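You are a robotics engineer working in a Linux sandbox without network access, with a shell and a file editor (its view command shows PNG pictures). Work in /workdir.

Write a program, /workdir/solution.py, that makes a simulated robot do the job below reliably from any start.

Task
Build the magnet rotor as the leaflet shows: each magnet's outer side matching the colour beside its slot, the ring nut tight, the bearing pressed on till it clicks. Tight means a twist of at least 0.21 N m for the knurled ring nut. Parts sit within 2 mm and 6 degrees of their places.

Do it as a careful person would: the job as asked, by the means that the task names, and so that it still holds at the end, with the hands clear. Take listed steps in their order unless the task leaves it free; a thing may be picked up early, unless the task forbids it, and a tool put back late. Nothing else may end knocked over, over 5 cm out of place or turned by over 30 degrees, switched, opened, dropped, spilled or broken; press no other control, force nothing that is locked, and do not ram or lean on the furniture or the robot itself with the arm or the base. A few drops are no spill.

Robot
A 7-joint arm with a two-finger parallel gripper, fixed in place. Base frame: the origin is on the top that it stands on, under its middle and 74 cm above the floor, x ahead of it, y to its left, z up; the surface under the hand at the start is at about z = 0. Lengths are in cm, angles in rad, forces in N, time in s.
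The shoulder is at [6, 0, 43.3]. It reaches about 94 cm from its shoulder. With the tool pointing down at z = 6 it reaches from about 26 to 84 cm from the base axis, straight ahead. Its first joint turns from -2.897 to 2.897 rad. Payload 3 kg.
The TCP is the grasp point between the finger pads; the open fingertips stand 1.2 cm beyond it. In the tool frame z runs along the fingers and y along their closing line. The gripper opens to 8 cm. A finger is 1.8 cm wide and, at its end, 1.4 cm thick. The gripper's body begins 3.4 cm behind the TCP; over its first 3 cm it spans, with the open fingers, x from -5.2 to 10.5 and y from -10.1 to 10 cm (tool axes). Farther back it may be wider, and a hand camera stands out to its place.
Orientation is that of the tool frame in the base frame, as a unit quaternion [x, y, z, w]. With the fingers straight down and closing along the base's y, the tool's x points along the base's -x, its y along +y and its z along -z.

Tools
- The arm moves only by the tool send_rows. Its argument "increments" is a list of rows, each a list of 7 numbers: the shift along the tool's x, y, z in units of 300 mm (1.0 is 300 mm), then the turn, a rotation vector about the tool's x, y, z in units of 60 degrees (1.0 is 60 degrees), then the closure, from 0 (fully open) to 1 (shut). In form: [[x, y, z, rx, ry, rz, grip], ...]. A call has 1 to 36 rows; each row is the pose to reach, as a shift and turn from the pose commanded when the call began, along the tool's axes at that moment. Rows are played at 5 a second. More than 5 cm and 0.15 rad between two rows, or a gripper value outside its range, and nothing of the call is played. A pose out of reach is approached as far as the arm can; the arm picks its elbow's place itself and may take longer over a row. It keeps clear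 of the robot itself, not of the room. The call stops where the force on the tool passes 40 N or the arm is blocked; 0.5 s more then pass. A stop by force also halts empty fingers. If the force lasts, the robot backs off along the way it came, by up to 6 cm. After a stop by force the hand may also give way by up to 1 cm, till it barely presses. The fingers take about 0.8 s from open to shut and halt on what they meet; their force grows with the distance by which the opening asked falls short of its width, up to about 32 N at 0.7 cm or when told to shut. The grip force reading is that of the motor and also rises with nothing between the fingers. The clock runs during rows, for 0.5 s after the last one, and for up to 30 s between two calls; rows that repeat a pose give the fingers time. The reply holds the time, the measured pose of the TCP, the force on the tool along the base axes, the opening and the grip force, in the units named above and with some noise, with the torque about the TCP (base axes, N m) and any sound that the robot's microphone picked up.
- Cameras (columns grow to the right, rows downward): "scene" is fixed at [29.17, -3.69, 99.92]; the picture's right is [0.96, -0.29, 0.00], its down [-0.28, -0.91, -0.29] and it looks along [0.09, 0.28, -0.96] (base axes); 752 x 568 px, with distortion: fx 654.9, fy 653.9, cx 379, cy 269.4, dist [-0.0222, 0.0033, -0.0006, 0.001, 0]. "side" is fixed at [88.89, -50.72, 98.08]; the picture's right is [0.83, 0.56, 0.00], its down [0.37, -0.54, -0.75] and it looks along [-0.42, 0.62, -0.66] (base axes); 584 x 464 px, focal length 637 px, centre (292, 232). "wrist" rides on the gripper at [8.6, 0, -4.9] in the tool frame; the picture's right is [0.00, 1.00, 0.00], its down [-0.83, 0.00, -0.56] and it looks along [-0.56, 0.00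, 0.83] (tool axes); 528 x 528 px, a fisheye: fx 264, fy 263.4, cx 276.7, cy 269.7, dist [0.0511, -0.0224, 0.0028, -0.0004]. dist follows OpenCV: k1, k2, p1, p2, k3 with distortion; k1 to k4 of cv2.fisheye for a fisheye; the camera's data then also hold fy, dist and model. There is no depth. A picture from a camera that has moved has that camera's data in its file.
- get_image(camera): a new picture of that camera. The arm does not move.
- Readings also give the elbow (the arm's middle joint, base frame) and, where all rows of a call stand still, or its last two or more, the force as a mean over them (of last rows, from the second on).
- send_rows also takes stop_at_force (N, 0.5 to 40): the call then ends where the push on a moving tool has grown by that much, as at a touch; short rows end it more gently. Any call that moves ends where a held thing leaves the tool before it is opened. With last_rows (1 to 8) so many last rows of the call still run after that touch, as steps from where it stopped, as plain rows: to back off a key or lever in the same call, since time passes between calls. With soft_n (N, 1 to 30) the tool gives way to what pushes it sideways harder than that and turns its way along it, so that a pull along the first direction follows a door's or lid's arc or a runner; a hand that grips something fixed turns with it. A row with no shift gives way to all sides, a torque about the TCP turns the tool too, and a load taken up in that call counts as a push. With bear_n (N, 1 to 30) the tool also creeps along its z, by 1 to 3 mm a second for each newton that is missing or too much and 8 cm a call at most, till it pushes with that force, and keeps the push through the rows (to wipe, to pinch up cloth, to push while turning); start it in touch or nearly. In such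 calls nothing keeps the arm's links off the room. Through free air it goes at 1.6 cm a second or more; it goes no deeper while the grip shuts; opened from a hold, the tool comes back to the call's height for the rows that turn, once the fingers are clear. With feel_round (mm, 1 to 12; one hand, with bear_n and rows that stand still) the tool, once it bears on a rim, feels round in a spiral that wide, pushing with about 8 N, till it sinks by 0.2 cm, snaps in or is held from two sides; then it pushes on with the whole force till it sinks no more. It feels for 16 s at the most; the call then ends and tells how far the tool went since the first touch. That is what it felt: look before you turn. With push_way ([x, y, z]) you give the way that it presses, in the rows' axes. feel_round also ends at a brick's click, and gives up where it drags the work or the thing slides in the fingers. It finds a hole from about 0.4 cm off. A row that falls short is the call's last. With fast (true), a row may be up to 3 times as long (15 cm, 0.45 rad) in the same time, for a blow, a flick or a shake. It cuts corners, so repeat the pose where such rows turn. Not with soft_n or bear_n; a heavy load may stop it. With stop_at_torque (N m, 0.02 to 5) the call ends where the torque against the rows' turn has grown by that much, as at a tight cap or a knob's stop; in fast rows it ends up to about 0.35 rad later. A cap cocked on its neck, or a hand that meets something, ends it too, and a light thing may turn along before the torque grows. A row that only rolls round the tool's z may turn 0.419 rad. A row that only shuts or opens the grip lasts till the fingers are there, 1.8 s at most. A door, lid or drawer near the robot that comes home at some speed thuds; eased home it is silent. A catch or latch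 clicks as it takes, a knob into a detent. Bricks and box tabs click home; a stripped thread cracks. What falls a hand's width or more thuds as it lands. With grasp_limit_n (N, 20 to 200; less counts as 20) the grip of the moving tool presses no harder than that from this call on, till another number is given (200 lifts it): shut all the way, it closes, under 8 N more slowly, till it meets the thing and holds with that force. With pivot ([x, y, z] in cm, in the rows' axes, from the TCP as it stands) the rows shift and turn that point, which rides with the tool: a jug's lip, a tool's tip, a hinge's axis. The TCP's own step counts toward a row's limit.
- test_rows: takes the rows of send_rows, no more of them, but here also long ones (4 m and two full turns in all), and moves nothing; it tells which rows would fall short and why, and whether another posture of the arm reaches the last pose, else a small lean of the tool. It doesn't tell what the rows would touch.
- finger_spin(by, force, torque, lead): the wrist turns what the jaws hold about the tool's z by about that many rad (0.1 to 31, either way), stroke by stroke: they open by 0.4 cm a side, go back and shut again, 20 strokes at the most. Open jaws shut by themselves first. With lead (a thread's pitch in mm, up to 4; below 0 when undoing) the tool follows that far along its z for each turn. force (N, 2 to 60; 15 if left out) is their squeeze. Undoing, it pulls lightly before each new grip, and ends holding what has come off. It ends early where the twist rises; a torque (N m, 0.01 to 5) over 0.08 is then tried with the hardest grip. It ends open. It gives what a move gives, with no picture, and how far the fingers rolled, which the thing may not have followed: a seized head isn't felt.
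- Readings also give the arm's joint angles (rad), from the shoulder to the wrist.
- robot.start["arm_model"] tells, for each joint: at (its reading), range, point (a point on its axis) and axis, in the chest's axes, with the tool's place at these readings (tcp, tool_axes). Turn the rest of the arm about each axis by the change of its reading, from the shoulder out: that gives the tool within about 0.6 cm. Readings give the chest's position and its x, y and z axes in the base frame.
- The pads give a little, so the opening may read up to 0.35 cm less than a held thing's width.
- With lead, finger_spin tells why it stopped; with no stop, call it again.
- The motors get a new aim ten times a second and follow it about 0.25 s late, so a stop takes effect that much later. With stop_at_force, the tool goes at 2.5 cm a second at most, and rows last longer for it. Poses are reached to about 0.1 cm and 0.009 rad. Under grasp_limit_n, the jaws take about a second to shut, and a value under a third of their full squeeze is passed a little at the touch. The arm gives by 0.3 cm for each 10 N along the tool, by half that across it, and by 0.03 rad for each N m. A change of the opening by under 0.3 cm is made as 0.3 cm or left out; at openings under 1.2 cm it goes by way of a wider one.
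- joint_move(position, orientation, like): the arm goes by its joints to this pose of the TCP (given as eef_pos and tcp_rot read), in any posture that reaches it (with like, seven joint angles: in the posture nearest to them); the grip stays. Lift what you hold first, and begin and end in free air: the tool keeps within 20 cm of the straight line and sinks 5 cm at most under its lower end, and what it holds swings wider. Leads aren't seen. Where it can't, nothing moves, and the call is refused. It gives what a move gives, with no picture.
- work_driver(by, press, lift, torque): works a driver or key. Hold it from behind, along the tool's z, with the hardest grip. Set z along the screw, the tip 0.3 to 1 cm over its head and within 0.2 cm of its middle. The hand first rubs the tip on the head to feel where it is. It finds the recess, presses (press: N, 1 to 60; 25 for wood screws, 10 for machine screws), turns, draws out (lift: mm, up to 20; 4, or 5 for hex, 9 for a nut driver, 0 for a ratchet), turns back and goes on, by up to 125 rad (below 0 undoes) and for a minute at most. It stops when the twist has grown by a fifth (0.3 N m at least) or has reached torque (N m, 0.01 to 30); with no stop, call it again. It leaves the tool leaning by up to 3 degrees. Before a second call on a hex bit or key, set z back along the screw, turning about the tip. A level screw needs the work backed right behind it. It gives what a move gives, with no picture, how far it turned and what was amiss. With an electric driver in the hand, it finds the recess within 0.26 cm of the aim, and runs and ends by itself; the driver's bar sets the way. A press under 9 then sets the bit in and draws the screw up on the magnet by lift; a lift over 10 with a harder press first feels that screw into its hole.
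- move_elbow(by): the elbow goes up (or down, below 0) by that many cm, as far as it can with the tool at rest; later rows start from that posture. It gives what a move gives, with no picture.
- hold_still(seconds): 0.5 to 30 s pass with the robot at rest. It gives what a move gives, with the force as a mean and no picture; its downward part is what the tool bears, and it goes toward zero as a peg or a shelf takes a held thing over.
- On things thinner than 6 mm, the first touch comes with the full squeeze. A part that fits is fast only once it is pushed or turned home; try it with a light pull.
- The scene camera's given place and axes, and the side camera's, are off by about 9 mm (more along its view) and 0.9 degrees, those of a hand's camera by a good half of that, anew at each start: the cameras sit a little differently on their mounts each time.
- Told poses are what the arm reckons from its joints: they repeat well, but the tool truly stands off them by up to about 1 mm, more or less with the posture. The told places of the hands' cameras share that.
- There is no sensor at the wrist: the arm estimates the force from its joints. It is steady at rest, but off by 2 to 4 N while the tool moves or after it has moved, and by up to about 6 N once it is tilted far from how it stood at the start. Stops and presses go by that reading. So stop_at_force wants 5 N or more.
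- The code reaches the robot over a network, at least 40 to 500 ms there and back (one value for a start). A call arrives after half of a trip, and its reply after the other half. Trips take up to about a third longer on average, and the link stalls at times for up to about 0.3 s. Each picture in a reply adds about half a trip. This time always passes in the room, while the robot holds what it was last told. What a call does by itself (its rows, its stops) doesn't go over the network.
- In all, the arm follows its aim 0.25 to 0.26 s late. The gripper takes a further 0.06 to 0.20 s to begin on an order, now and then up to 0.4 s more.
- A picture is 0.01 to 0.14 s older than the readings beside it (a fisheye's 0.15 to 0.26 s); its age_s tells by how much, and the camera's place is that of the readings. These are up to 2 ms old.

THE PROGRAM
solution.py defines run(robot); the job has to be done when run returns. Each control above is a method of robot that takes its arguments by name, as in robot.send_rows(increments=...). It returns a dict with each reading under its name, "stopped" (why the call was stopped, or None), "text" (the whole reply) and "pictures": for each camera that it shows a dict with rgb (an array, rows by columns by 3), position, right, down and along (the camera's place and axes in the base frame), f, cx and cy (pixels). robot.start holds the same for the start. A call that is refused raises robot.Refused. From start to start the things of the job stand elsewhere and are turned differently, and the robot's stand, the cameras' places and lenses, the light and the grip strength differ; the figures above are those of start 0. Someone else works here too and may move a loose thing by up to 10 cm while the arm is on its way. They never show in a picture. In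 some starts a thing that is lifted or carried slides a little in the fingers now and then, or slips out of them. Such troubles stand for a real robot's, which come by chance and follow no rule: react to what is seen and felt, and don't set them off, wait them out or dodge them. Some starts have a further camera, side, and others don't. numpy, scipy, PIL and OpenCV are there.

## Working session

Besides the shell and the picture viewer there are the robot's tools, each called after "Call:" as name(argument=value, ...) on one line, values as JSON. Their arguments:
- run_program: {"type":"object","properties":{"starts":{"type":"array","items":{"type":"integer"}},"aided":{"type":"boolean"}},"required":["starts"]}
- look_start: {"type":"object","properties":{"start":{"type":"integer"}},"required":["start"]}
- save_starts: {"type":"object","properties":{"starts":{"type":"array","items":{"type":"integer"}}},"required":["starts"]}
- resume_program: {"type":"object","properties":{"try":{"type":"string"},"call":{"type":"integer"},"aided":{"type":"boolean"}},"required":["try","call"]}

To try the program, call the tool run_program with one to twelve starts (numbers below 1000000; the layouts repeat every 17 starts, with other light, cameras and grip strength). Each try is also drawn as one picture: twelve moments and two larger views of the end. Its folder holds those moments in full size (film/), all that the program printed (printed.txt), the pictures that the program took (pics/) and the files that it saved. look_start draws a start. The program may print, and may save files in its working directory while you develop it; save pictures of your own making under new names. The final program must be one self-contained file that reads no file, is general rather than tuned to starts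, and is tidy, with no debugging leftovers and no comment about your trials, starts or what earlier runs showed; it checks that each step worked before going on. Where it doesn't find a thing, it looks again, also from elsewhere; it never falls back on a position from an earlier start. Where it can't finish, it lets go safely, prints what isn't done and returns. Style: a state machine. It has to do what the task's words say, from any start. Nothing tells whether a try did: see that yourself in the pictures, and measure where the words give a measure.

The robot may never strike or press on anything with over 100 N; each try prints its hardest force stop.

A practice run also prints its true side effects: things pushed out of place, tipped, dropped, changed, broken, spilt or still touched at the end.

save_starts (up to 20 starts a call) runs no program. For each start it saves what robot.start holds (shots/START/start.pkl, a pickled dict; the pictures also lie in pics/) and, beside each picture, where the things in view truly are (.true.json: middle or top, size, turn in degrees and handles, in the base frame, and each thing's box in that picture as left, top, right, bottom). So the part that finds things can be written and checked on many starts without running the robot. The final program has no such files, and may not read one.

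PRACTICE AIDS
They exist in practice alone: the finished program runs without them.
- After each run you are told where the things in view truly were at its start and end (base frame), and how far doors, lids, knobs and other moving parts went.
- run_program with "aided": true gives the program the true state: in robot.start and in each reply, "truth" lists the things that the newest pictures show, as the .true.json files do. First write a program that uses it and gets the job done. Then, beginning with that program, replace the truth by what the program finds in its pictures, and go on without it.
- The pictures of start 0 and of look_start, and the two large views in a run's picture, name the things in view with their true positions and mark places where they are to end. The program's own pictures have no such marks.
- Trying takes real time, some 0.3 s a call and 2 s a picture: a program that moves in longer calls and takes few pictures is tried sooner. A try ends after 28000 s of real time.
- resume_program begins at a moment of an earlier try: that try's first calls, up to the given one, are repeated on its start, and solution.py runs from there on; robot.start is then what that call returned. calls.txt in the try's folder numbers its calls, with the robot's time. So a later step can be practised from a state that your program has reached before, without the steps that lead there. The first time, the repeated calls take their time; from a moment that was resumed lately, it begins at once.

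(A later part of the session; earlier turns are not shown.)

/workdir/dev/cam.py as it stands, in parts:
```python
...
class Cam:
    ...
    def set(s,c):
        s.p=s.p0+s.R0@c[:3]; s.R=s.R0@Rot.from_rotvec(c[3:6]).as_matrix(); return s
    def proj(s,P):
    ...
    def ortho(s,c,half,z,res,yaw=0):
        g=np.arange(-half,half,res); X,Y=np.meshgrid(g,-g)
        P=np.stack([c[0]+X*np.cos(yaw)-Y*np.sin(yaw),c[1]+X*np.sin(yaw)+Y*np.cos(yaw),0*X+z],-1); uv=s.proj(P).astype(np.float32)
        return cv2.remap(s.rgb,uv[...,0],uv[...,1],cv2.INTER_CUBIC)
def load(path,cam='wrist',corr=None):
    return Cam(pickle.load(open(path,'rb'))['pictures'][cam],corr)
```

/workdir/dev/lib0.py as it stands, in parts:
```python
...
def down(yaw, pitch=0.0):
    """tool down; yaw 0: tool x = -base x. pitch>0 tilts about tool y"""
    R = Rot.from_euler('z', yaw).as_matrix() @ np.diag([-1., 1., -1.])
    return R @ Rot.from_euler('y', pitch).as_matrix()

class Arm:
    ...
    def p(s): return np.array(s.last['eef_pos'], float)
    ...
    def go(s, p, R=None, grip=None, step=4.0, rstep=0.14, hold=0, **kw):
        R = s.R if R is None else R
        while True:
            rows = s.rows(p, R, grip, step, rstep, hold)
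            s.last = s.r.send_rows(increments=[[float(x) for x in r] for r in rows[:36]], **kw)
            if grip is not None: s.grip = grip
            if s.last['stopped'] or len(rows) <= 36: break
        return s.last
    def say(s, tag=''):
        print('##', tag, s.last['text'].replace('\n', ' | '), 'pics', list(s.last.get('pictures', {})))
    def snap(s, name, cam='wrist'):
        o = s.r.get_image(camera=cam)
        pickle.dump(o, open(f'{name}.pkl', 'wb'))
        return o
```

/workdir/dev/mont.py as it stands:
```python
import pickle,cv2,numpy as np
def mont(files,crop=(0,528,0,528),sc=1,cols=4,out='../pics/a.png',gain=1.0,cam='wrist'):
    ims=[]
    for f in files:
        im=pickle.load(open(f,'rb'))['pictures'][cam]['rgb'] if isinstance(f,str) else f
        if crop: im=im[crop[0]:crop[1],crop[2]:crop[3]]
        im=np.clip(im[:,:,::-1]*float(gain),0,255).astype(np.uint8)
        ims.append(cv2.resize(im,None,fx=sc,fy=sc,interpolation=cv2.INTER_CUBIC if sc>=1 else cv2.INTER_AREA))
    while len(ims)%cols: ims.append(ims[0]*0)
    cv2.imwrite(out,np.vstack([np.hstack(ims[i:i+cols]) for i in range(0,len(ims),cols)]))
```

View /workdir/pics/a.png

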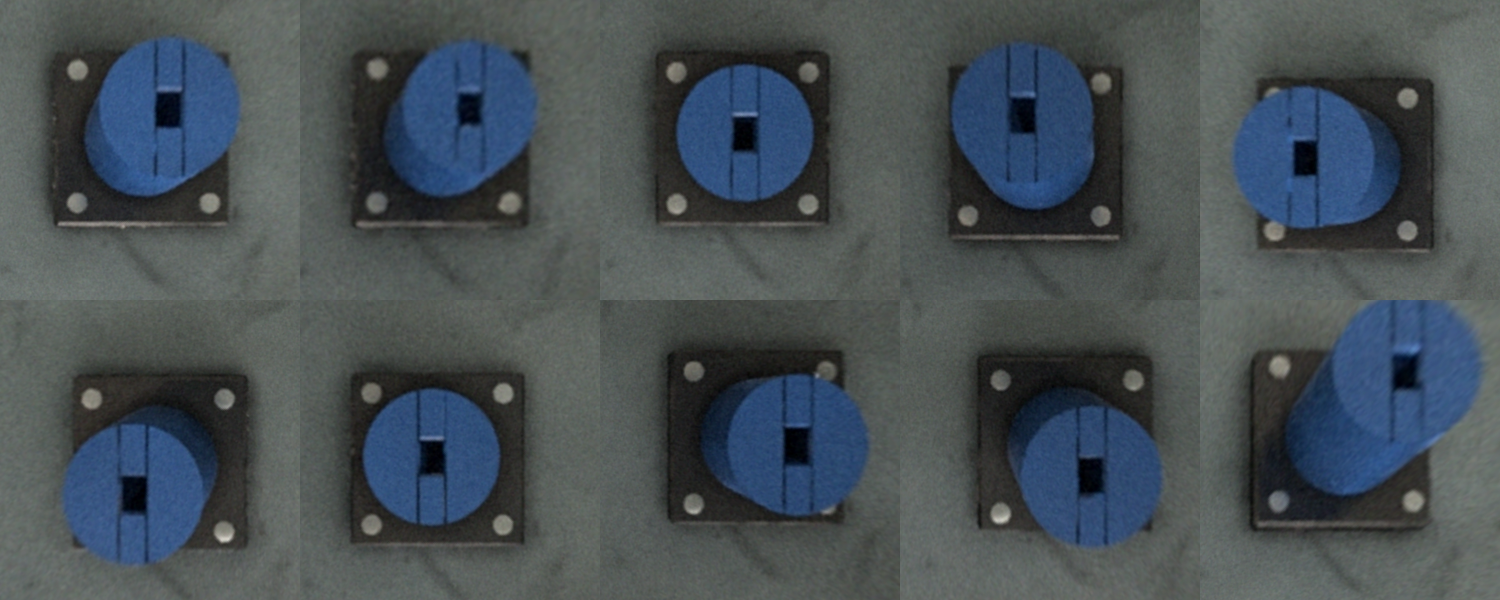

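```bash
cd /workdir/dev; cat > t.py <<'EOF'
from cam import *
from mont import *
from scipy.optimize import least_squares
from scipy import ndimage as ni
cams=[load(f'../runs/003_start10/f{k}.pkl') for k in range(10)]
yaw=np.radians(-45); C=np.array([52.3,-4.2]); Rz=np.array([[np.cos(yaw),-np.sin(yaw)],[np.sin(yaw),np.cos(yaw)]])
obs=[]
for i,c in enumerate(cams):
    o=c.ortho(C,6,0.6,0.02,yaw).astype(np.float32); g=o[...,0]
    yy,xx=np.mgrid[-30:31,-30:31]; r=np.hypot(xx,yy)*0.02
    k=np.where(r<0.38,1.,0); k/=k.sum(); k2=np.where((r>0.42)&(r<0.6),1.,0); k-=k2/k2.sum()
    resp=cv2.filter2D(g,-1,k)
    pk=np.argwhere((resp==ni.maximum_filter(resp,60))&(resp>0.62*resp.max()))
    for y,x in pk:
        X=np.array([x*0.02-6,6-y*0.02]); P=np.r_[C+Rz@X,0.6]
        j=int(X[0]>0)+2*int(X[1]>0)
        obs.append((i,j,c.proj(P)))
print(len(obs))
def res(x):
    out=[]
    for i,j,uv in obs:
        a=x[8]; L=np.array([(j%2*2-1),(j//2*2-1)])*x[9]
        P=np.r_[x[6]+L[0]*np.cos(a)-L[1]*np.sin(a),x[7]+L[0]*np.sin(a)+L[1]*np.cos(a),x[10]]
        out+=list(cams[i].set(x[:6]).proj(P)-uv)
    return np.array(out)
r=least_squares(res,np.r_[np.zeros(6),C,yaw,2.6,0.6],loss='soft_l1',f_scale=0.5)
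np.set_printoptions(precision=4,suppress=True,linewidth=150)
print(r.x,np.degrees(r.x[8])); print(np.round(r.fun,1)); print(np.sqrt(np.diag(np.linalg.inv(r.jac.T@r.jac)))*np.std(r.fun))
np.save('corr10.npy',r.x)
for c in cams:c.set(r.x[:6])
for z in (3.4,):
  mont([c.ortho(r.x[6:8],3,z,0.02,yaw) for c in cams],None,1,5,gain=1.8)
EOF
python3 t.py
```

```text
32
[-0.6087 -0.1335 -0.3943  0.0002 -0.0007 -0.0022 52.2916 -4.2325 -0.7852  2.6968  0.6526] -44.98699848468266
[ 0.1  0.1 -0.1  0.3 -0.1  0.1  0.  -0.2 -0.2  0.1 -0.4  0.2  0.1  0.3  0.3  0.2  0.5  0.1  0.1  0.2  0.2 -0.1  0.  -0.   0.  -0.2  0.1 -0.1  0.
 -0.3 -0.3 -0.1  0.2  0.2 -0.3  0.4 -0.1  0.2 -0.  -0.1 -0.2 -0.1  0.2 -0.1 -0.  -0.5 -0.2 -0.1 -0.2  0.5  0.2  0.  -0.1 -0.2 -0.1 -0.  -0.3 -0.6
  0.4 -0.3 -0.   0.2  0.2 -0.1]
[0.028  0.0316 0.1397 0.0018 0.0016 0.0036 0.0032 0.0034 0.0039 0.0251 0.0228]
```

View /workdir/pics/a.png

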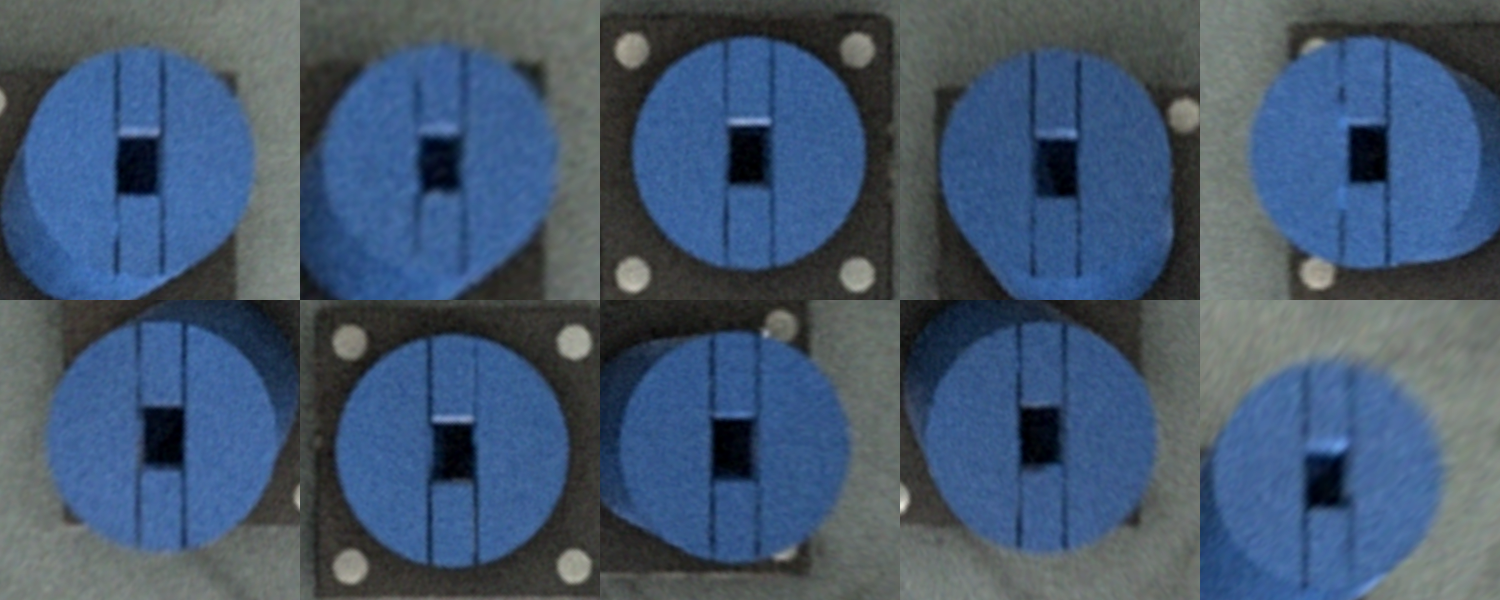

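```bash
cd /workdir/dev; cat > meas.py <<'EOF'
from cam import *
from mont import *
def grid(im,x0,y0,res,step=0.5,flipy=True):
    im=im.copy();H,W=im.shape[:2]
    for v in np.arange(np.ceil(x0/step)*step,x0+W*res,step):
        x=int(round((v-x0)/res)); cv2.line(im,(x,H-(14 if v%1==0 else 7)),(x,H),(255,255,0),1); cv2.line(im,(x,0),(x,(14 if v%1==0 else 7)),(255,255,0),1)
        if v%1==0: cv2.putText(im,f'{v:.0f}',(x-5,H-18),0,0.4,(255,255,0),1)
    for v in np.arange(np.floor(y0/step)*step,y0-H*res,-step):
        y=int(round((y0-v)/res)); cv2.line(im,(0,y),((14 if v%1==0 else 7),y),(255,255,0),1); cv2.line(im,(W-(14 if v%1==0 else 7),y),(W,y),(255,255,0),1)
        if v%1==0: cv2.putText(im,f'{v:.0f}',(16,y+4),0,0.4,(255,255,0),1)
    return im
def side(c,xy,half,z0,z1,res,off=0):
    d=np.array(xy)-c.p[:2]; d/=np.linalg.norm(d); n=np.array([d[1],-d[0]])
    U,Z=np.meshgrid(np.arange(-half,half,res),np.arange(z1,z0,-res))
    P=np.stack([xy[0]+U*n[0]+off*d[0],xy[1]+U*n[1]+off*d[1],Z],-1); uv=c.proj(P).astype(np.float32)
    return cv2.remap(c.rgb,uv[...,0],uv[...,1],cv2.INTER_CUBIC)
EOF
cat > t.py <<'EOF'
from meas import *
x=np.load('corr10.npy')
cams=[load(f'../runs/003_start10/s{k}.pkl',corr=x[:6]) for k in range(6)]
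print([c.p.round(1) for c in cams])
mont([grid(np.clip(side(c,[48.2,-19.6],2.9,-0.6,11.5,0.0125)*1.8,0,255).astype(np.uint8),-2.9,11.5,0.0125) for c in [cams[0],cams[2],cams[3],cams[4]]],None,1,4)
EOF
python3 t.py
```

```text
[array([54.1, -5.4,  9.9]), array([42.5, -5.4,  9.8]), array([ 34. , -13.6,   9.9]), array([ 34.1, -25.4,   9.9]), array([ 42.4, -33.7,   9.9]), array([ 35.5, -14.4,  15.9])]
```

View /workdir/pics/a.png

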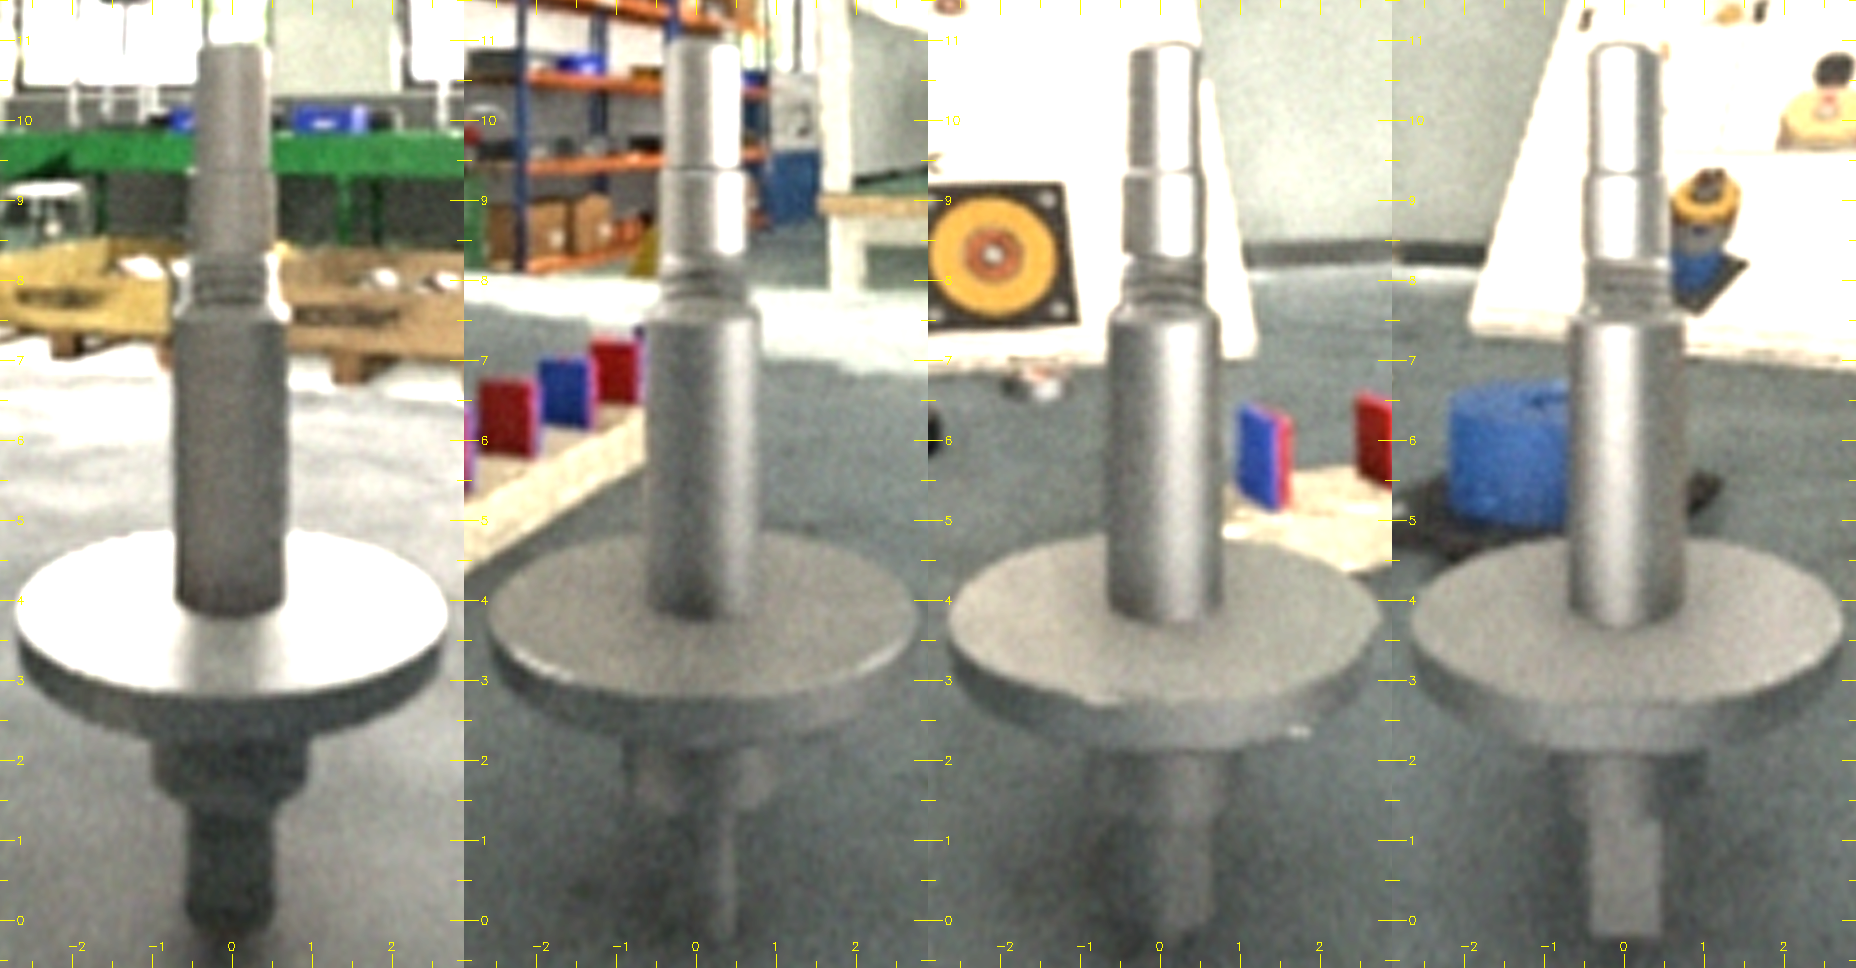

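```bash
cd /workdir/dev; cat > t.py <<'EOF'
from meas import *
x=np.load('corr10.npy')
def o(n,c,half,z,yaw=0,g=2.0):
    cam=load(f'../runs/003_start10/{n}.pkl',corr=x[:6]); res=half/235
    return grid(np.clip(cam.ortho(c,half,z,res,np.radians(yaw))[:470,:470]*g,0,255).astype(np.uint8),-half,half,res)
mont([o('c0',[27.8,6.1],3.2,3.0,20),o('c1',[27.8,6.1],3.2,3.0,20),o('c2',[37,13.4],3.2,0.8,g=1.5),o('f2',x[6:8],3.2,3.0,-45),
o('r1',[63.06,-19.26],4,1.2,-45,1.2),o('r0',[63.06,-19.26],4,3.4,-45,1.2),o('n1',[65.2,-4],2,1.2,g=3),o('b0',[74,-4.1],2,0.8,g=1.3)],None,1,4)
mont([f'../runs/003_start10/g{k}.pkl' for k in (3,6,8,10)],(320,470,160,390),2.1,4,'../pics/b.png',2.5)
EOF
python3 t.py
```

```text
(no output)
```

View /workdir/pics/a.png

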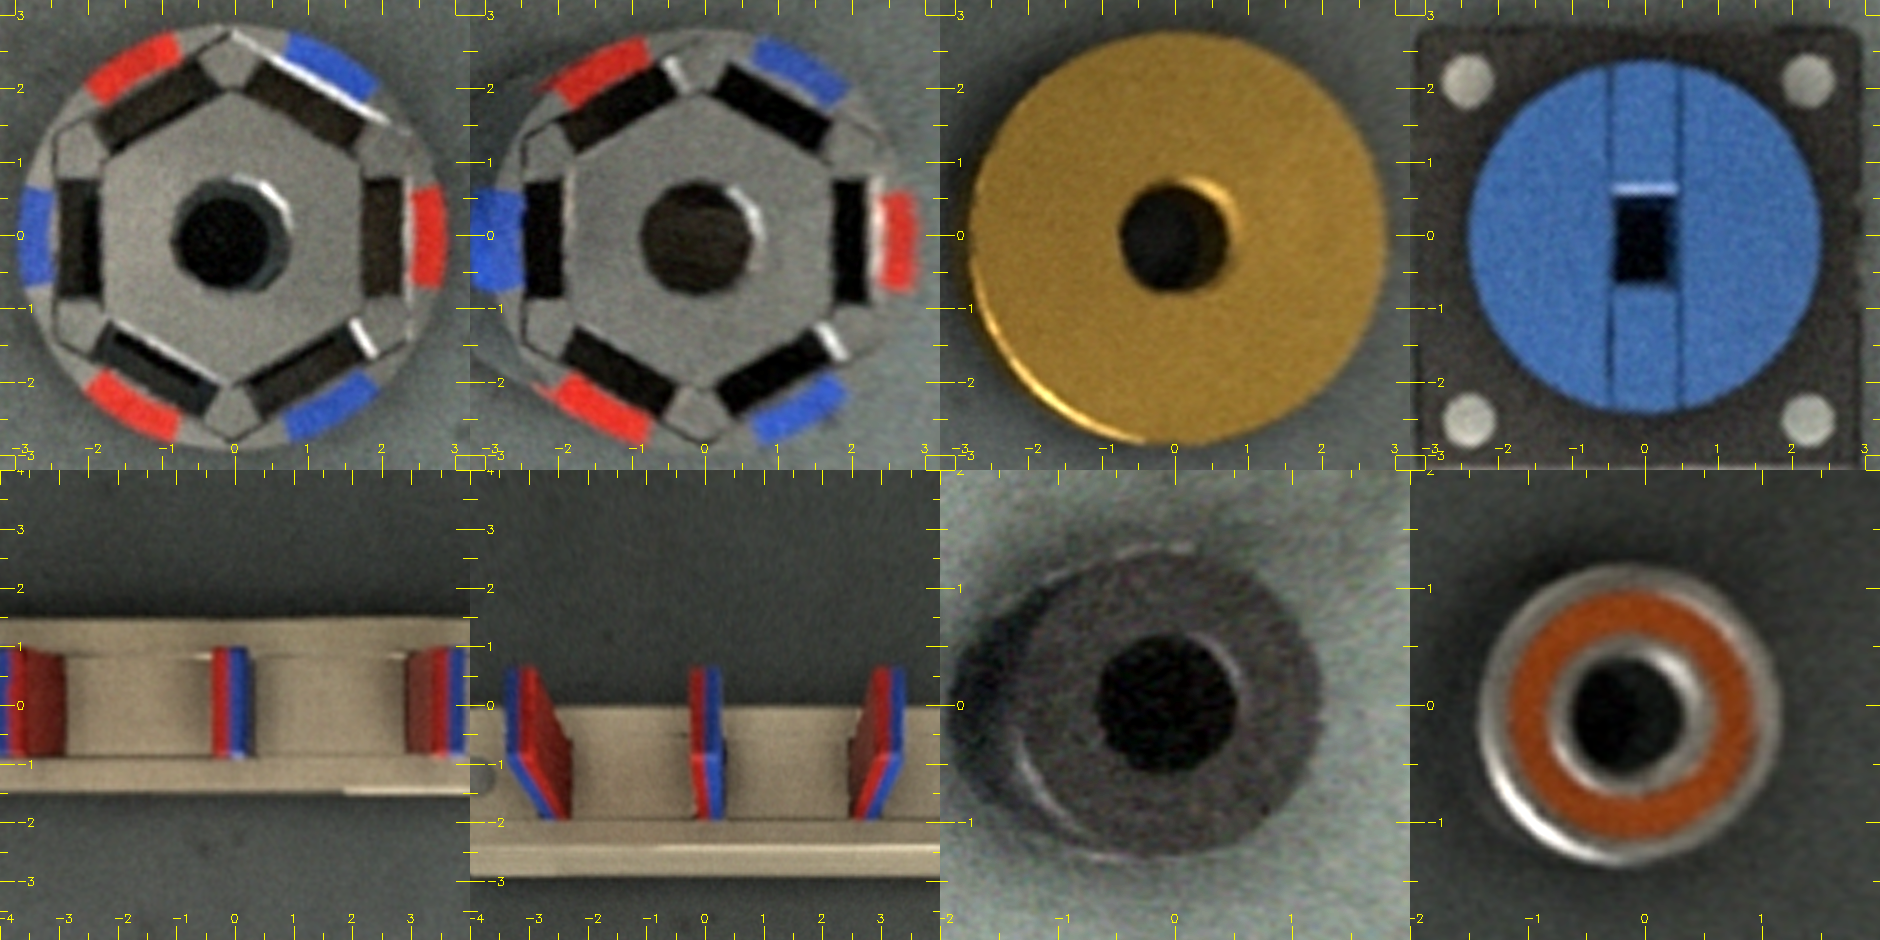

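View /workdir/pics/b.png

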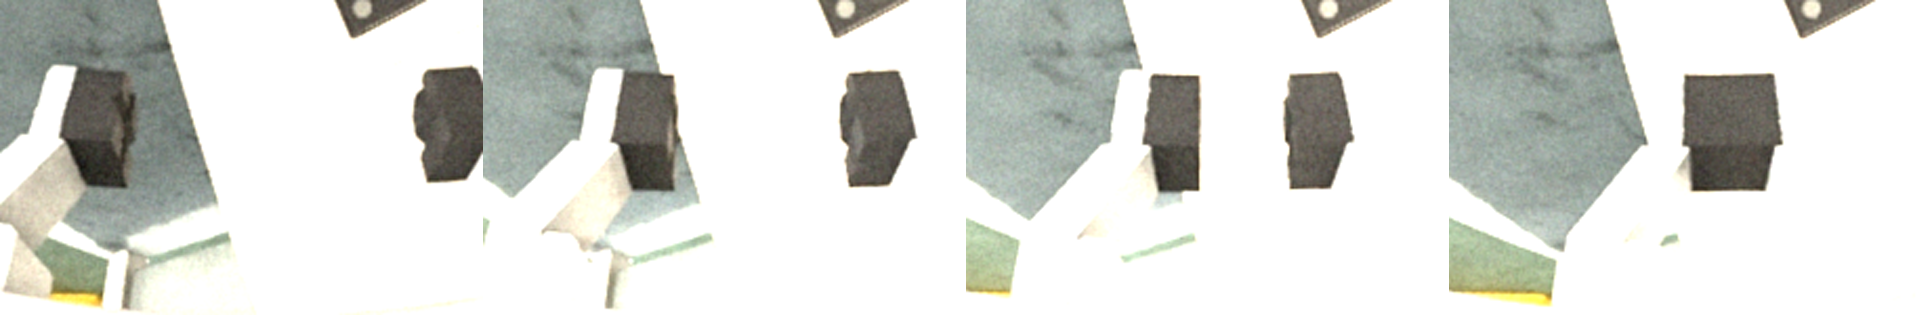

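```bash
cd /workdir; cat > dev/e3.py <<'EOF'
def run(robot):
    a = Arm(robot)
    c = robot.start['pictures']['side']
    P = np.array(c['position']) + 50*np.array(c['along']) + 10*np.array(c['down'])
    z=np.array(c['down']); r=np.array(c['right']); al=np.array(c['along'])
    a.go([40,20,45])
    for k,x in enumerate([r,-r,-al,al]):
        R=np.array([x,np.cross(z,x),z]).T
        q=Rot.from_matrix(R).as_quat()
        try:
            a.last=robot.joint_move(position=[float(v) for v in P],orientation=[float(v) for v in q]); a.say(k)
            a.go(P,R,hold=2,grip=0.0 if k!=3 else 0.7)
            o=a.snap(f'h{k}','side'); pickle.dump(a.last,open(f'p{k}.pkl','wb'))
        except robot.Refused as e: print(k,e)
    print(robot.test_rows(increments=[[0,0,0,0,0,0,0],[0,0,2,0,0,0,0]]))
    print(a.last)
EOF
cat dev/lib0.py dev/e3.py > solution.py
cd dev; cat > t.py <<'EOF'
from meas import *
ims=[]
for i in (0,1,3,8,12,15):
    c=load(f'../shots/{i}/start.pkl','scene'); ims.append(c.ortho([0,0],40,10,0.2))
    im=ims[-1]
    for v in range(-30,40,10):
        p=int((v+40)/0.2); cv2.line(im,(p,0),(p,400),(255,255,0) if v else (255,0,0),1); cv2.line(im,(0,p),(400,p),(255,255,0) if v else (255,0,0),1)
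mont(ims,None,1,3,'../pics/b.png',1.5)
EOF
python3 t.py
```

```text
(no output)
```

Call:
run_program(starts=[0])

```text
start 0: the program ran to its end; ended at 27 s after 14 calls; force stops 0; side effects: none; picture: runs/004_start0/film.png
truly, at the start (base frame, cm): rotor shaft middle [25.7, 21.5, 5.5], turned 20.0 degrees; balancing plate middle [20.1, 30.5, 0.4], turned 9.0 degrees; slotted rotor core middle [5.1, 39.0, 1.5], turned -148.0 degrees; rotor magnet middle [55.0, 26.0, 1.9], turned 0.0 degrees; rotor magnet middle [58.2, 26.0, 1.9], turned -180.0 degrees; rotor magnet middle [61.4, 26.0, 1.9], turned -180.0 degrees; rotor magnet middle [64.6, 26.0, 1.9], turned 0.0 degrees; rotor magnet middle [67.8, 26.0, 1.9], turned -180.0 degrees; rotor magnet middle [71.0, 26.0, 1.9], turned 0.0 degrees; knurled ring nut middle [57.0, 36.6, 0.6], turned -40.0 degrees; rotor bearing middle [63.5, 39.0, 0.4], turned -22.0 degrees; leaflet middle [33.7, 59.5, 13.3], turned -8.0 degrees
truly, at the end (base frame, cm): rotor shaft middle [25.7, 21.5, 5.5], turned 20.0 degrees; balancing plate middle [20.1, 30.5, 0.4], turned 9.0 degrees; rotor magnet middle [55.0, 26.0, 1.9], turned 0.0 degrees; rotor magnet middle [58.2, 26.0, 1.9], turned -180.0 degrees; rotor magnet middle [61.4, 26.0, 1.9], turned -180.0 degrees; rotor magnet middle [64.6, 26.0, 1.9], turned 0.0 degrees; rotor magnet middle [67.8, 26.0, 1.9], turned -180.0 degrees; rotor magnet middle [71.0, 26.0, 1.9], turned 0.0 degrees; knurled ring nut middle [57.0, 36.6, 0.6], turned -40.0 degrees; rotor bearing middle [63.5, 39.0, 0.4], turned -22.0 degrees
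eef_pos: [71.39, -25.05, 57.67] | tcp_rot: [-0.276, 0.895, -0.336, 0.102] | ft_force: [-0.1, -0.9, -0.7] | torque: [-0.05, 0.05, -0.09] | finger_gap: 8.01 | grasp_force: 0.0 | joint angles: [-1.047, 0.211, 0.833, 1.698, -0.82, 0.873, -0.457] | elbow: [17.28, -7.39, 73.0] | chest position: [0.02, -0.01, 43.3] | chest axes: [[1.0, 0.0, 0.0], [0.0, 1.0, 0.0], [0.0, 0.0, 1.0]] pics []
## 2 time: 19.1 | eef_pos: [71.41, -25.07, 57.65] | tcp_rot: [0.827, -0.437, 0.312, 0.166] | ft_force: [-0.6, -1.0, -0.7] | torque: [-0.02, 0.03, 0.02] | finger_gap: 8.01 | grasp_force: 0.1 | joint angles: [-0.522, 0.148, 0.244, 1.717, -0.677, 0.799, -2.098] | elbow: [17.9, -4.6, 73.41] | chest position: [0.02, -0.01, 43.3] | chest axes: [[1.0, 0.0, 0.0], [0.0, 1.0, 0.0], [0.0, 0.0, 1.0]] pics []
## 3 time: 25.5 | eef_pos: [71.41, -25.07, 57.67] | tcp_rot: [0.439, 0.827, -0.163, 0.312] | ft_force: [0.4, -2.6, -0.2] | torque: [0.11, 0.07, 0.09] | finger_gap: 8.01 | grasp_force: 0.1 | joint angles: [-0.003, 0.15, -0.316, 1.726, -0.559, 0.761, 0.984] | elbow: [18.5, -2.6, 73.4] | chest position: [0.02, -0.01, 43.3] | chest axes: [[1.0, 0.0, 0.0], [0.0, 1.0, 0.0], [0.0, 0.0, 1.0]] pics []
{'stopped': None, 'text': 'would fall short: row 2 (row 2: the arm is stretched; short by 22.7 cm and 0.0 rad; no clear posture reaches the last pose from here)', 'would fall short': 'row 2 (row 2: the arm is stretched; short by 22.7 cm and 0.0 rad; no clear posture reaches the last pose from here)', 'pictures': {}}
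{'stopped': None, 'text': "time: 26.8\neef_pos: [71.36, -25.03, 57.65]\ntcp_rot: [0.437, 0.828, -0.168, 0.308]\nft_force: [0.3, -1.6, -0.1]\nmean force: [0.33, -1.63, -0.01]\ntorque: [-0.03, 0.03, 0.09]\nfinger_gap: 2.46\ngrasp_force: 0.2\njoint angles: [0.0, 0.15, -0.316, 1.723, -0.565, 0.773, 0.981]\nelbow: [18.5, -2.6, 73.4]\njoints allow a turn about the tool's z of: [1.047, -4.538]\nchest position: [0.02, -0.01, 43.3]\nchest axes: [[1.0, 0.0, 0.0], [0.0, 1.0, 0.0], [0.0, 0.0, 1.0]]", 'time': 26.8, 'eef_pos': [71.36, -25.03, 57.65], 'tcp_rot': [0.437, 0.828, -0.168, 0.308], 'ft_force': [0.3, -1.6, -0.1], 'mean force': [0.33, -1.63, -0.01], 'torque': [-0.03, 0.03, 0.09], 'finger_gap': 2.46, 'grasp_force': 0.2, 'joint angles': [0.0, 0.15, -0.316, 1.723, -0.565, 0.773, 0.981], 'elbow': [18.5, -2.6, 73.4], "joints allow a turn about the tool's z of": [1.047, -4.538], 'chest position': [0.02, -0.01, 43.3], 'chest axes': [[1.0, 0.0, 0.0], [0.0, 1.0, 0.0], [0.0, 0.0, 1.0]], 'pictures': {}}
```

View /workdir/pics/b.png

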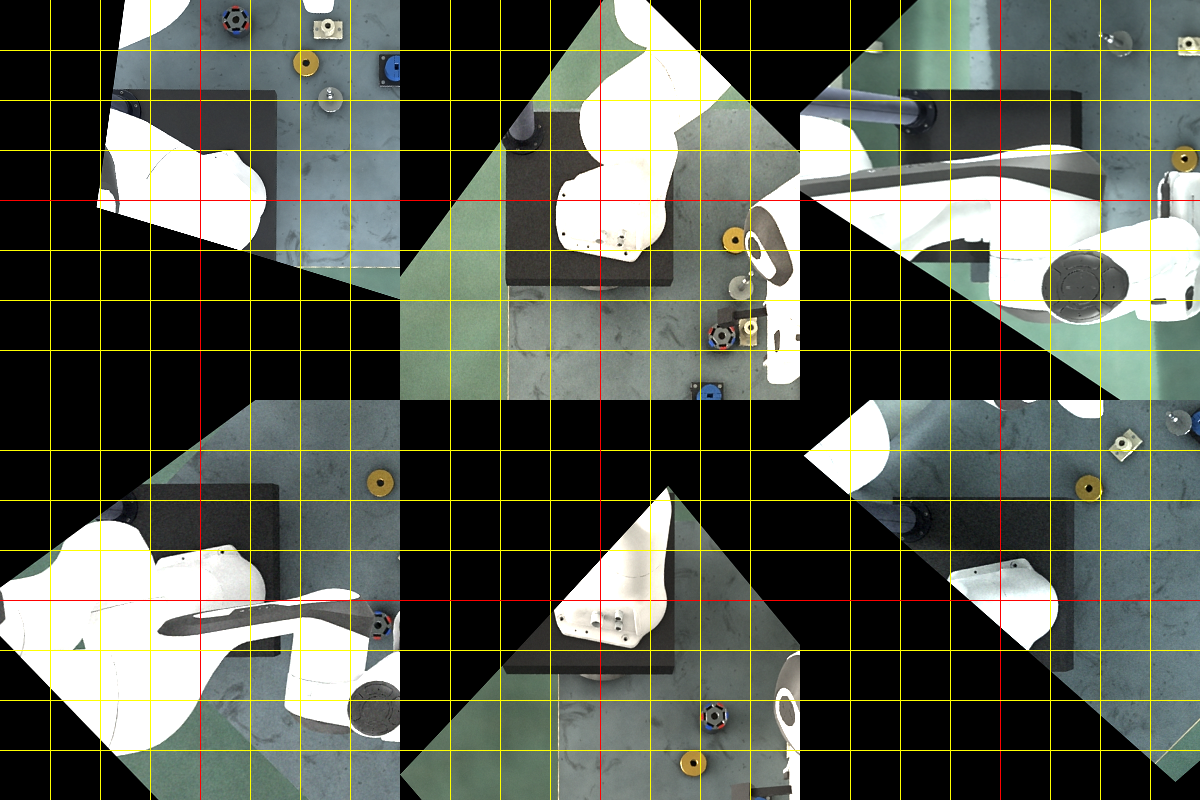

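```bash
cd /workdir/dev; cat > t.py <<'EOF'
from meas import *
ims=[]
for k in (0,2,3):
    c=load(f'../runs/004_start0/h{k}.pkl','side'); p=pickle.load(open(f'../runs/004_start0/p{k}.pkl','rb'))
    R=Rot.from_quat(p['tcp_rot']).as_matrix(); P0=np.array(p['eef_pos'])
    U,Z=np.meshgrid(np.arange(-14,14,0.045),np.arange(28,-4,-0.045))
    ax=R[:,0] if k<2 else R[:,1]
    uv=c.proj(P0+U[...,None]*ax-Z[...,None]*R[:,2]).astype(np.float32)
    ims.append(grid(cv2.remap(c.rgb,uv[...,0],uv[...,1],cv2.INTER_CUBIC),-14,28,0.045,1))
mont(ims,None,1,3,gain=0.9)
EOF
python3 t.py
```

```text
(no output)
```

View /workdir/pics/a.png

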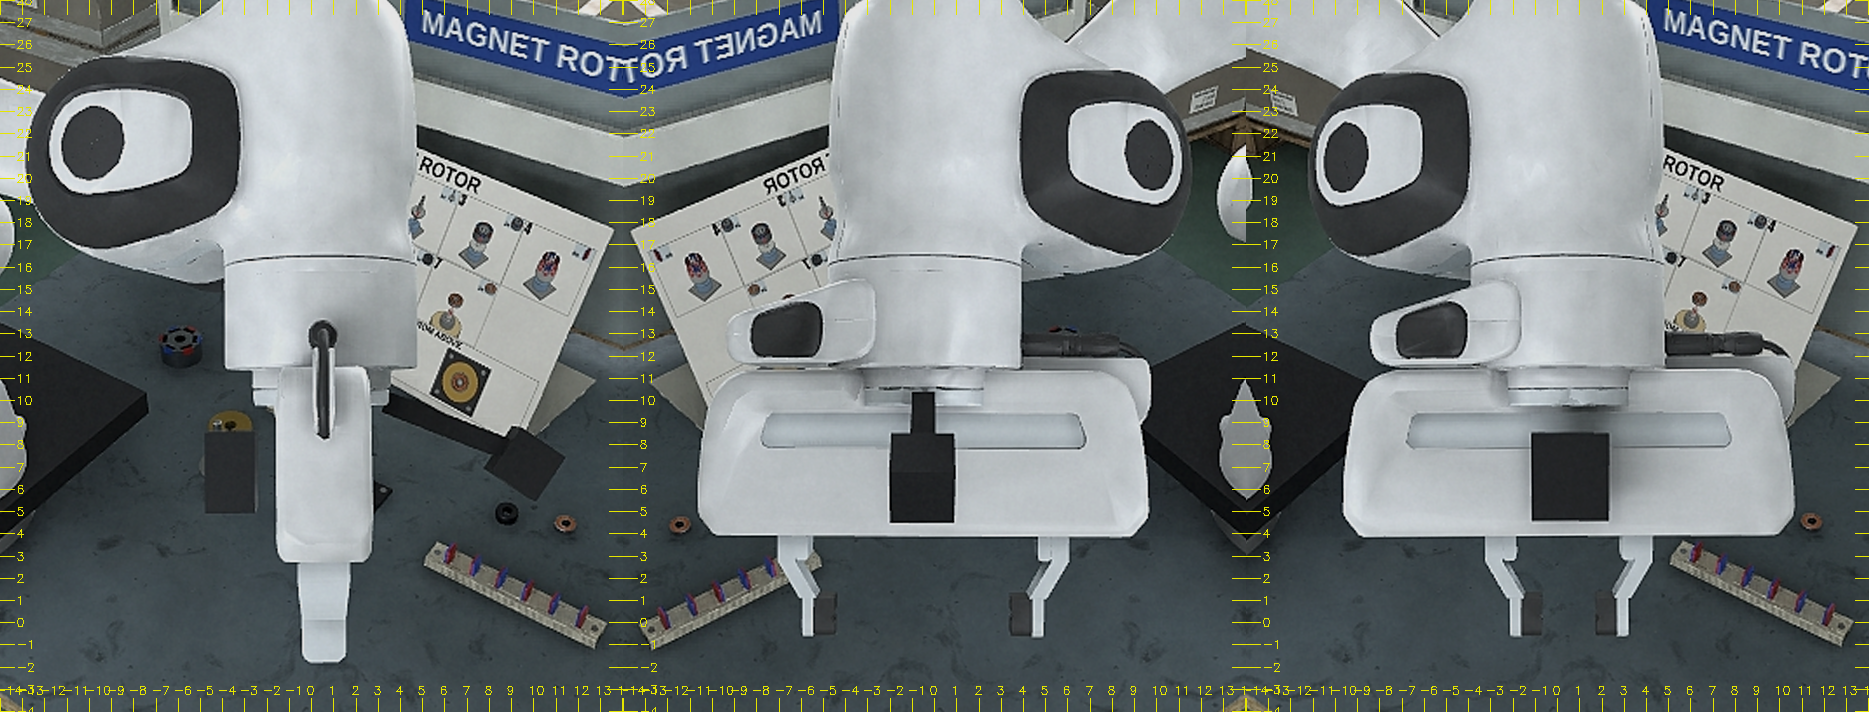

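```bash
cd /workdir; cat >> dev/lib0.py <<'EOF'
    def short(s, tag='', names=()):
        l=s.last
        extra={k:v for k,v in l.items() if k not in ('stopped','text','time','eef_pos','tcp_rot','ft_force','mean force','torque','finger_gap','grasp_force','joint angles','elbow','chest position','chest axes','pictures','truth') and 'joints allow' not in k}
        yaw=np.degrees(np.arctan2(-s.R[1,0],-s.R[0,0]))
        print(tag, f"t{l['time']}", l['eef_pos'], f'yaw{yaw:.1f}', 'F',l.get('mean force',l['ft_force']),'T',l['torque'],'gap',l['finger_gap'],l['grasp_force'], l['stopped'] or '', extra or '')
    def truth(s, *names, tag=None):
        o=s.r.get_image(camera='wrist')
        if tag: pickle.dump(o, open(f'{tag}.pkl', 'wb'))
        for t in o.get('truth',[]):
            if any(n in t['name'] for n in names) and np.hypot(*(np.array(t['centre'][:2])-s.p[:2]))<6: print('     ',t['name'],t['centre'],'yaw',t['yaw'],'tilt',t['tilt'])
    def jm(s,p,R):
        az=np.arctan2(p[1],p[0]-6); yaw=np.arctan2(-R[1,0],-R[0,0]); rel=(yaw-az+2.08)%(2*np.pi)-2.08
        s.last=s.r.joint_move(position=[float(v) for v in p],orientation=[float(v) for v in Rot.from_matrix(R).as_quat()],like=[float(az),0.4,0,2.3,0,0.4,float(-rel)])
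    def fine(s,p,R=None,n=3):
        R=s.R if R is None else R
        s.go(p,R,hold=1)
        for k in range(n):
            e=s.p-p; er=Rot.from_matrix(R.T@s.R).as_rotvec()
            if np.abs(e).max()<0.021 and np.abs(er).max()<0.004: break
            s.go(p,R,hold=1)
        print('   fine',k,np.round(s.p-p,2),np.round(Rot.from_matrix(R.T@s.R).as_rotvec(),3))
EOF
cat > dev/e4.py <<'EOF'
def run(robot):
    a = Arm(robot); F=np.array([52.29,-4.23]); rad=np.radians
    S=np.array([48.2,-19.6])
    a.jm([*S,22],down(rad(-20))); a.short('over'); print(a.last['joint angles'])
    a.go([*S,14],down(rad(-20)),grip=0.6); a.fine(np.r_[S,10.65],down(rad(-20))); a.truth('shaft',tag='sh0')
    a.go(a.p,grip=1.0,hold=5,grasp_limit_n=20); a.short('grip'); a.truth('shaft')
    a.go(a.p,grip=1.0,hold=2,grasp_limit_n=200); a.short('grip')
    a.go([*S,20]); a.short('lift'); a.truth('shaft',tag='sh1')
    a.jm([*F,20],down(rad(-20))); a.short('moved'); a.truth('shaft')
    a.fine(np.r_[F,14.2],down(rad(-20))); a.short('above'); a.truth('shaft',tag='sh2')
    a.go([*F,12.5],step=0.2,stop_at_force=5); a.short('touch'); a.truth('shaft')
    for k in range(6):
        a.go(a.p,down(rad(-20+20*(k+1))),rstep=0.04,bear_n=4); a.short(f'turn{k}'); a.truth('shaft')
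        if a.p[2]<13.0: break
    a.go(a.p,hold=10,bear_n=6); a.short('bear'); a.truth('shaft')
    a.go(a.p,grip=0.6,hold=3); a.short('open'); a.truth('shaft',tag='sh3')
    a.go([*F,22],grip=0)
    C=np.array([27.8,6.1]); Y=rad(20+90)
    a.jm([*C,20],down(Y)); a.short('over'); print(a.last['joint angles'])
    a.go([*C,7],down(Y)); a.fine(np.r_[C,3.2],down(Y)); a.truth('core',tag='co0')
    a.go(a.p,grip=1.0,hold=5); a.short('grip'); a.truth('core')
    a.go([*C,20]); a.short('lift'); a.truth('core',tag='co1')
    a.jm([*F,20],down(rad(45))); a.fine(np.r_[F,16],down(rad(45))); a.truth('core',tag='co2')
    for z in (14.5,13,12,11,10,9,8.3):
        a.go([*F,z],step=0.3,stop_at_force=8); a.short(f'down{z}')
        if a.last['stopped']: break
    a.truth('core','shaft',tag='co3')
    a.go(a.p,grip=0.1,hold=3); a.short('open'); a.truth('core','shaft',tag='co4')
    a.go([*F,16]); a.truth('core','shaft',tag='co5')
EOF
cat dev/lib0.py dev/e4.py > solution.py
```

```text
(no output)
```

Call:
run_program(starts=[10], aided=true)

```text
start 10: the program crashed; ended at 59 s after 50 calls; force stops 0; side effects: pole core is still touched; picture: runs/005_start10/film.png
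truly, at the start (base frame, cm): rotor shaft middle [48.2, -19.6, 5.5], turned -115.0 degrees; balancing plate middle [37.0, 13.4, 0.4], turned 131.0 degrees; slotted rotor core middle [27.8, 6.1, 1.5], turned 20.0 degrees; rotor magnet middle [60.8, -17.0, 1.9], turned -45.0 degrees; rotor magnet middle [63.1, -19.2, 1.9], turned 135.0 degrees; rotor magnet middle [65.3, -21.5, 1.9], turned 135.0 degrees; rotor magnet middle [67.6, -23.8, 1.9], turned -45.0 degrees; rotor magnet middle [69.9, -26.0, 1.9], turned 135.0 degrees; rotor magnet middle [72.1, -28.3, 1.9], turned -45.0 degrees; knurled ring nut middle [65.2, -4.0, 0.6], turned 112.0 degrees; rotor bearing middle [74.0, -4.1, 0.4], turned -90.0 degrees
truly, at the end (base frame, cm): rotor shaft middle [52.3, -4.2, 6.7], turned -43.0 degrees; balancing plate middle [37.0, 13.4, 0.4], turned 131.0 degrees; slotted rotor core middle [27.9, 6.2, 18.3], turned 20.0 degrees; rotor magnet middle [60.8, -17.0, 1.9], turned -45.0 degrees; rotor magnet middle [63.1, -19.2, 1.9], turned 135.0 degrees; rotor magnet middle [65.3, -21.5, 1.9], turned 135.0 degrees; rotor magnet middle [67.6, -23.8, 1.9], turned -45.0 degrees; rotor magnet middle [69.9, -26.0, 1.9], turned 135.0 degrees; rotor magnet middle [72.1, -28.3, 1.9], turned -45.0 degrees; knurled ring nut middle [65.2, -4.0, 0.6], turned 112.0 degrees; rotor bearing middle [74.0, -4.1, 0.4], turned -90.0 degrees
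 [52.32, -4.19, 13.44] yaw39.9 F [-0.3, 1.0, 2.6] T [-0.04, 0.02, 0.1] gap 0.94 31.6  
      rotor shaft [52.3, -4.3, 8.4] yaw -57.0 tilt 1
turn3 t30.5 [52.3, -4.22, 13.06] yaw59.7 F [-0.7, 1.8, 2.8] T [-0.2, 0.03, -0.02] gap 0.94 32.2  
      rotor shaft [52.3, -4.3, 8.0] yaw -42.0 tilt 0
turn4 t33.1 [52.31, -4.23, 13.01] yaw79.8 F [1.2, -0.2, 3.3] T [0.04, 0.11, -0.11] gap 0.94 32.1  
      rotor shaft [52.3, -4.3, 7.9] yaw -42.0 tilt 0
turn5 t35.7 [52.29, -4.29, 12.91] yaw100.1 F [-0.1, 0.5, -2.0] T [0.01, -0.09, 0.09] gap 0.94 32.2  
      rotor shaft [52.3, -4.4, 7.8] yaw -42.0 tilt 1
bear t38.6 [52.29, -4.18, 11.8] yaw100.0 F [-0.72, 0.74, 0.75] T [-0.11, 0.08, 0.1] gap 0.94 32.0  
      rotor shaft [52.4, -4.3, 6.7] yaw -43.0 tilt 1
open t40.8 [52.27, -4.18, 11.81] yaw100.0 F [0.38, 1.43, -0.99] T [-0.08, -0.02, 0.03] gap 3.24 0.0  
      rotor shaft [52.3, -4.2, 6.7] yaw -43.0 tilt 0
over t46.5 [27.76, 6.14, 20.0] yaw110.0 F [1.1, 0.8, -0.4] T [-0.01, 0.07, -0.04] gap 7.96 0.0  
[1.59, 0.422, -1.585, 2.861, -2.128, -0.506, 0.276]
   fine 2 [ 0.01 -0.04 -0.01] [-0.003 -0.     0.001]
      slotted rotor core [27.8, 6.1, 1.5] yaw 20.0 tilt 0
grip t55.6 [27.8, 6.06, 3.19] yaw110.0 F [0.3, 0.57, -0.1] T [-0.08, 0.13, 0.09] gap 5.76 32.0  
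      slotted rotor core [27.9, 6.1, 1.5] yaw 20.0 tilt 0
lift t58.9 [27.91, 6.13, 19.96] yaw110.0 F [-0.5, 2.2, -4.9] T [-0.31, -0.03, -0.01] gap 5.76 31.6  
      slotted rotor core [27.9, 6.2, 18.3] yaw 20.0 tilt 0
Traceback (most recent call last):
  File "solution.py", line 80, in run
    a.jm([*F,20],down(rad(45))); a.fine(np.r_[F,16],down(rad(45))); a.truth('core',tag='co2')
    ~~~~^^^^^^^^^^^^^^^^^^^^^^^
  File "solution.py", line 49, in jm
    s.last=s.r.joint_move(position=[float(v) for v in p],orientation=[float(v) for v in Rot.from_matrix(R).as_quat()],like=[float(az),0.4,0,2.3,0,0.4,float(-rel)])
           ~~~~~~~~~~~~~~^^^^^^^^^^^^^^^^^^^^^^^^^^^^^^^^^^^^^^^^^^^^^^^^^^^^^^^^^^^^^^^^^^^^^^^^^^^^^^^^^^^^^^^^^^^^^^^^^^^^^^^^^^^^^^^^^^^^^^^^^^^^^^^^^^^^^^^^^^
Refused: it found no way there; nothing moved
```

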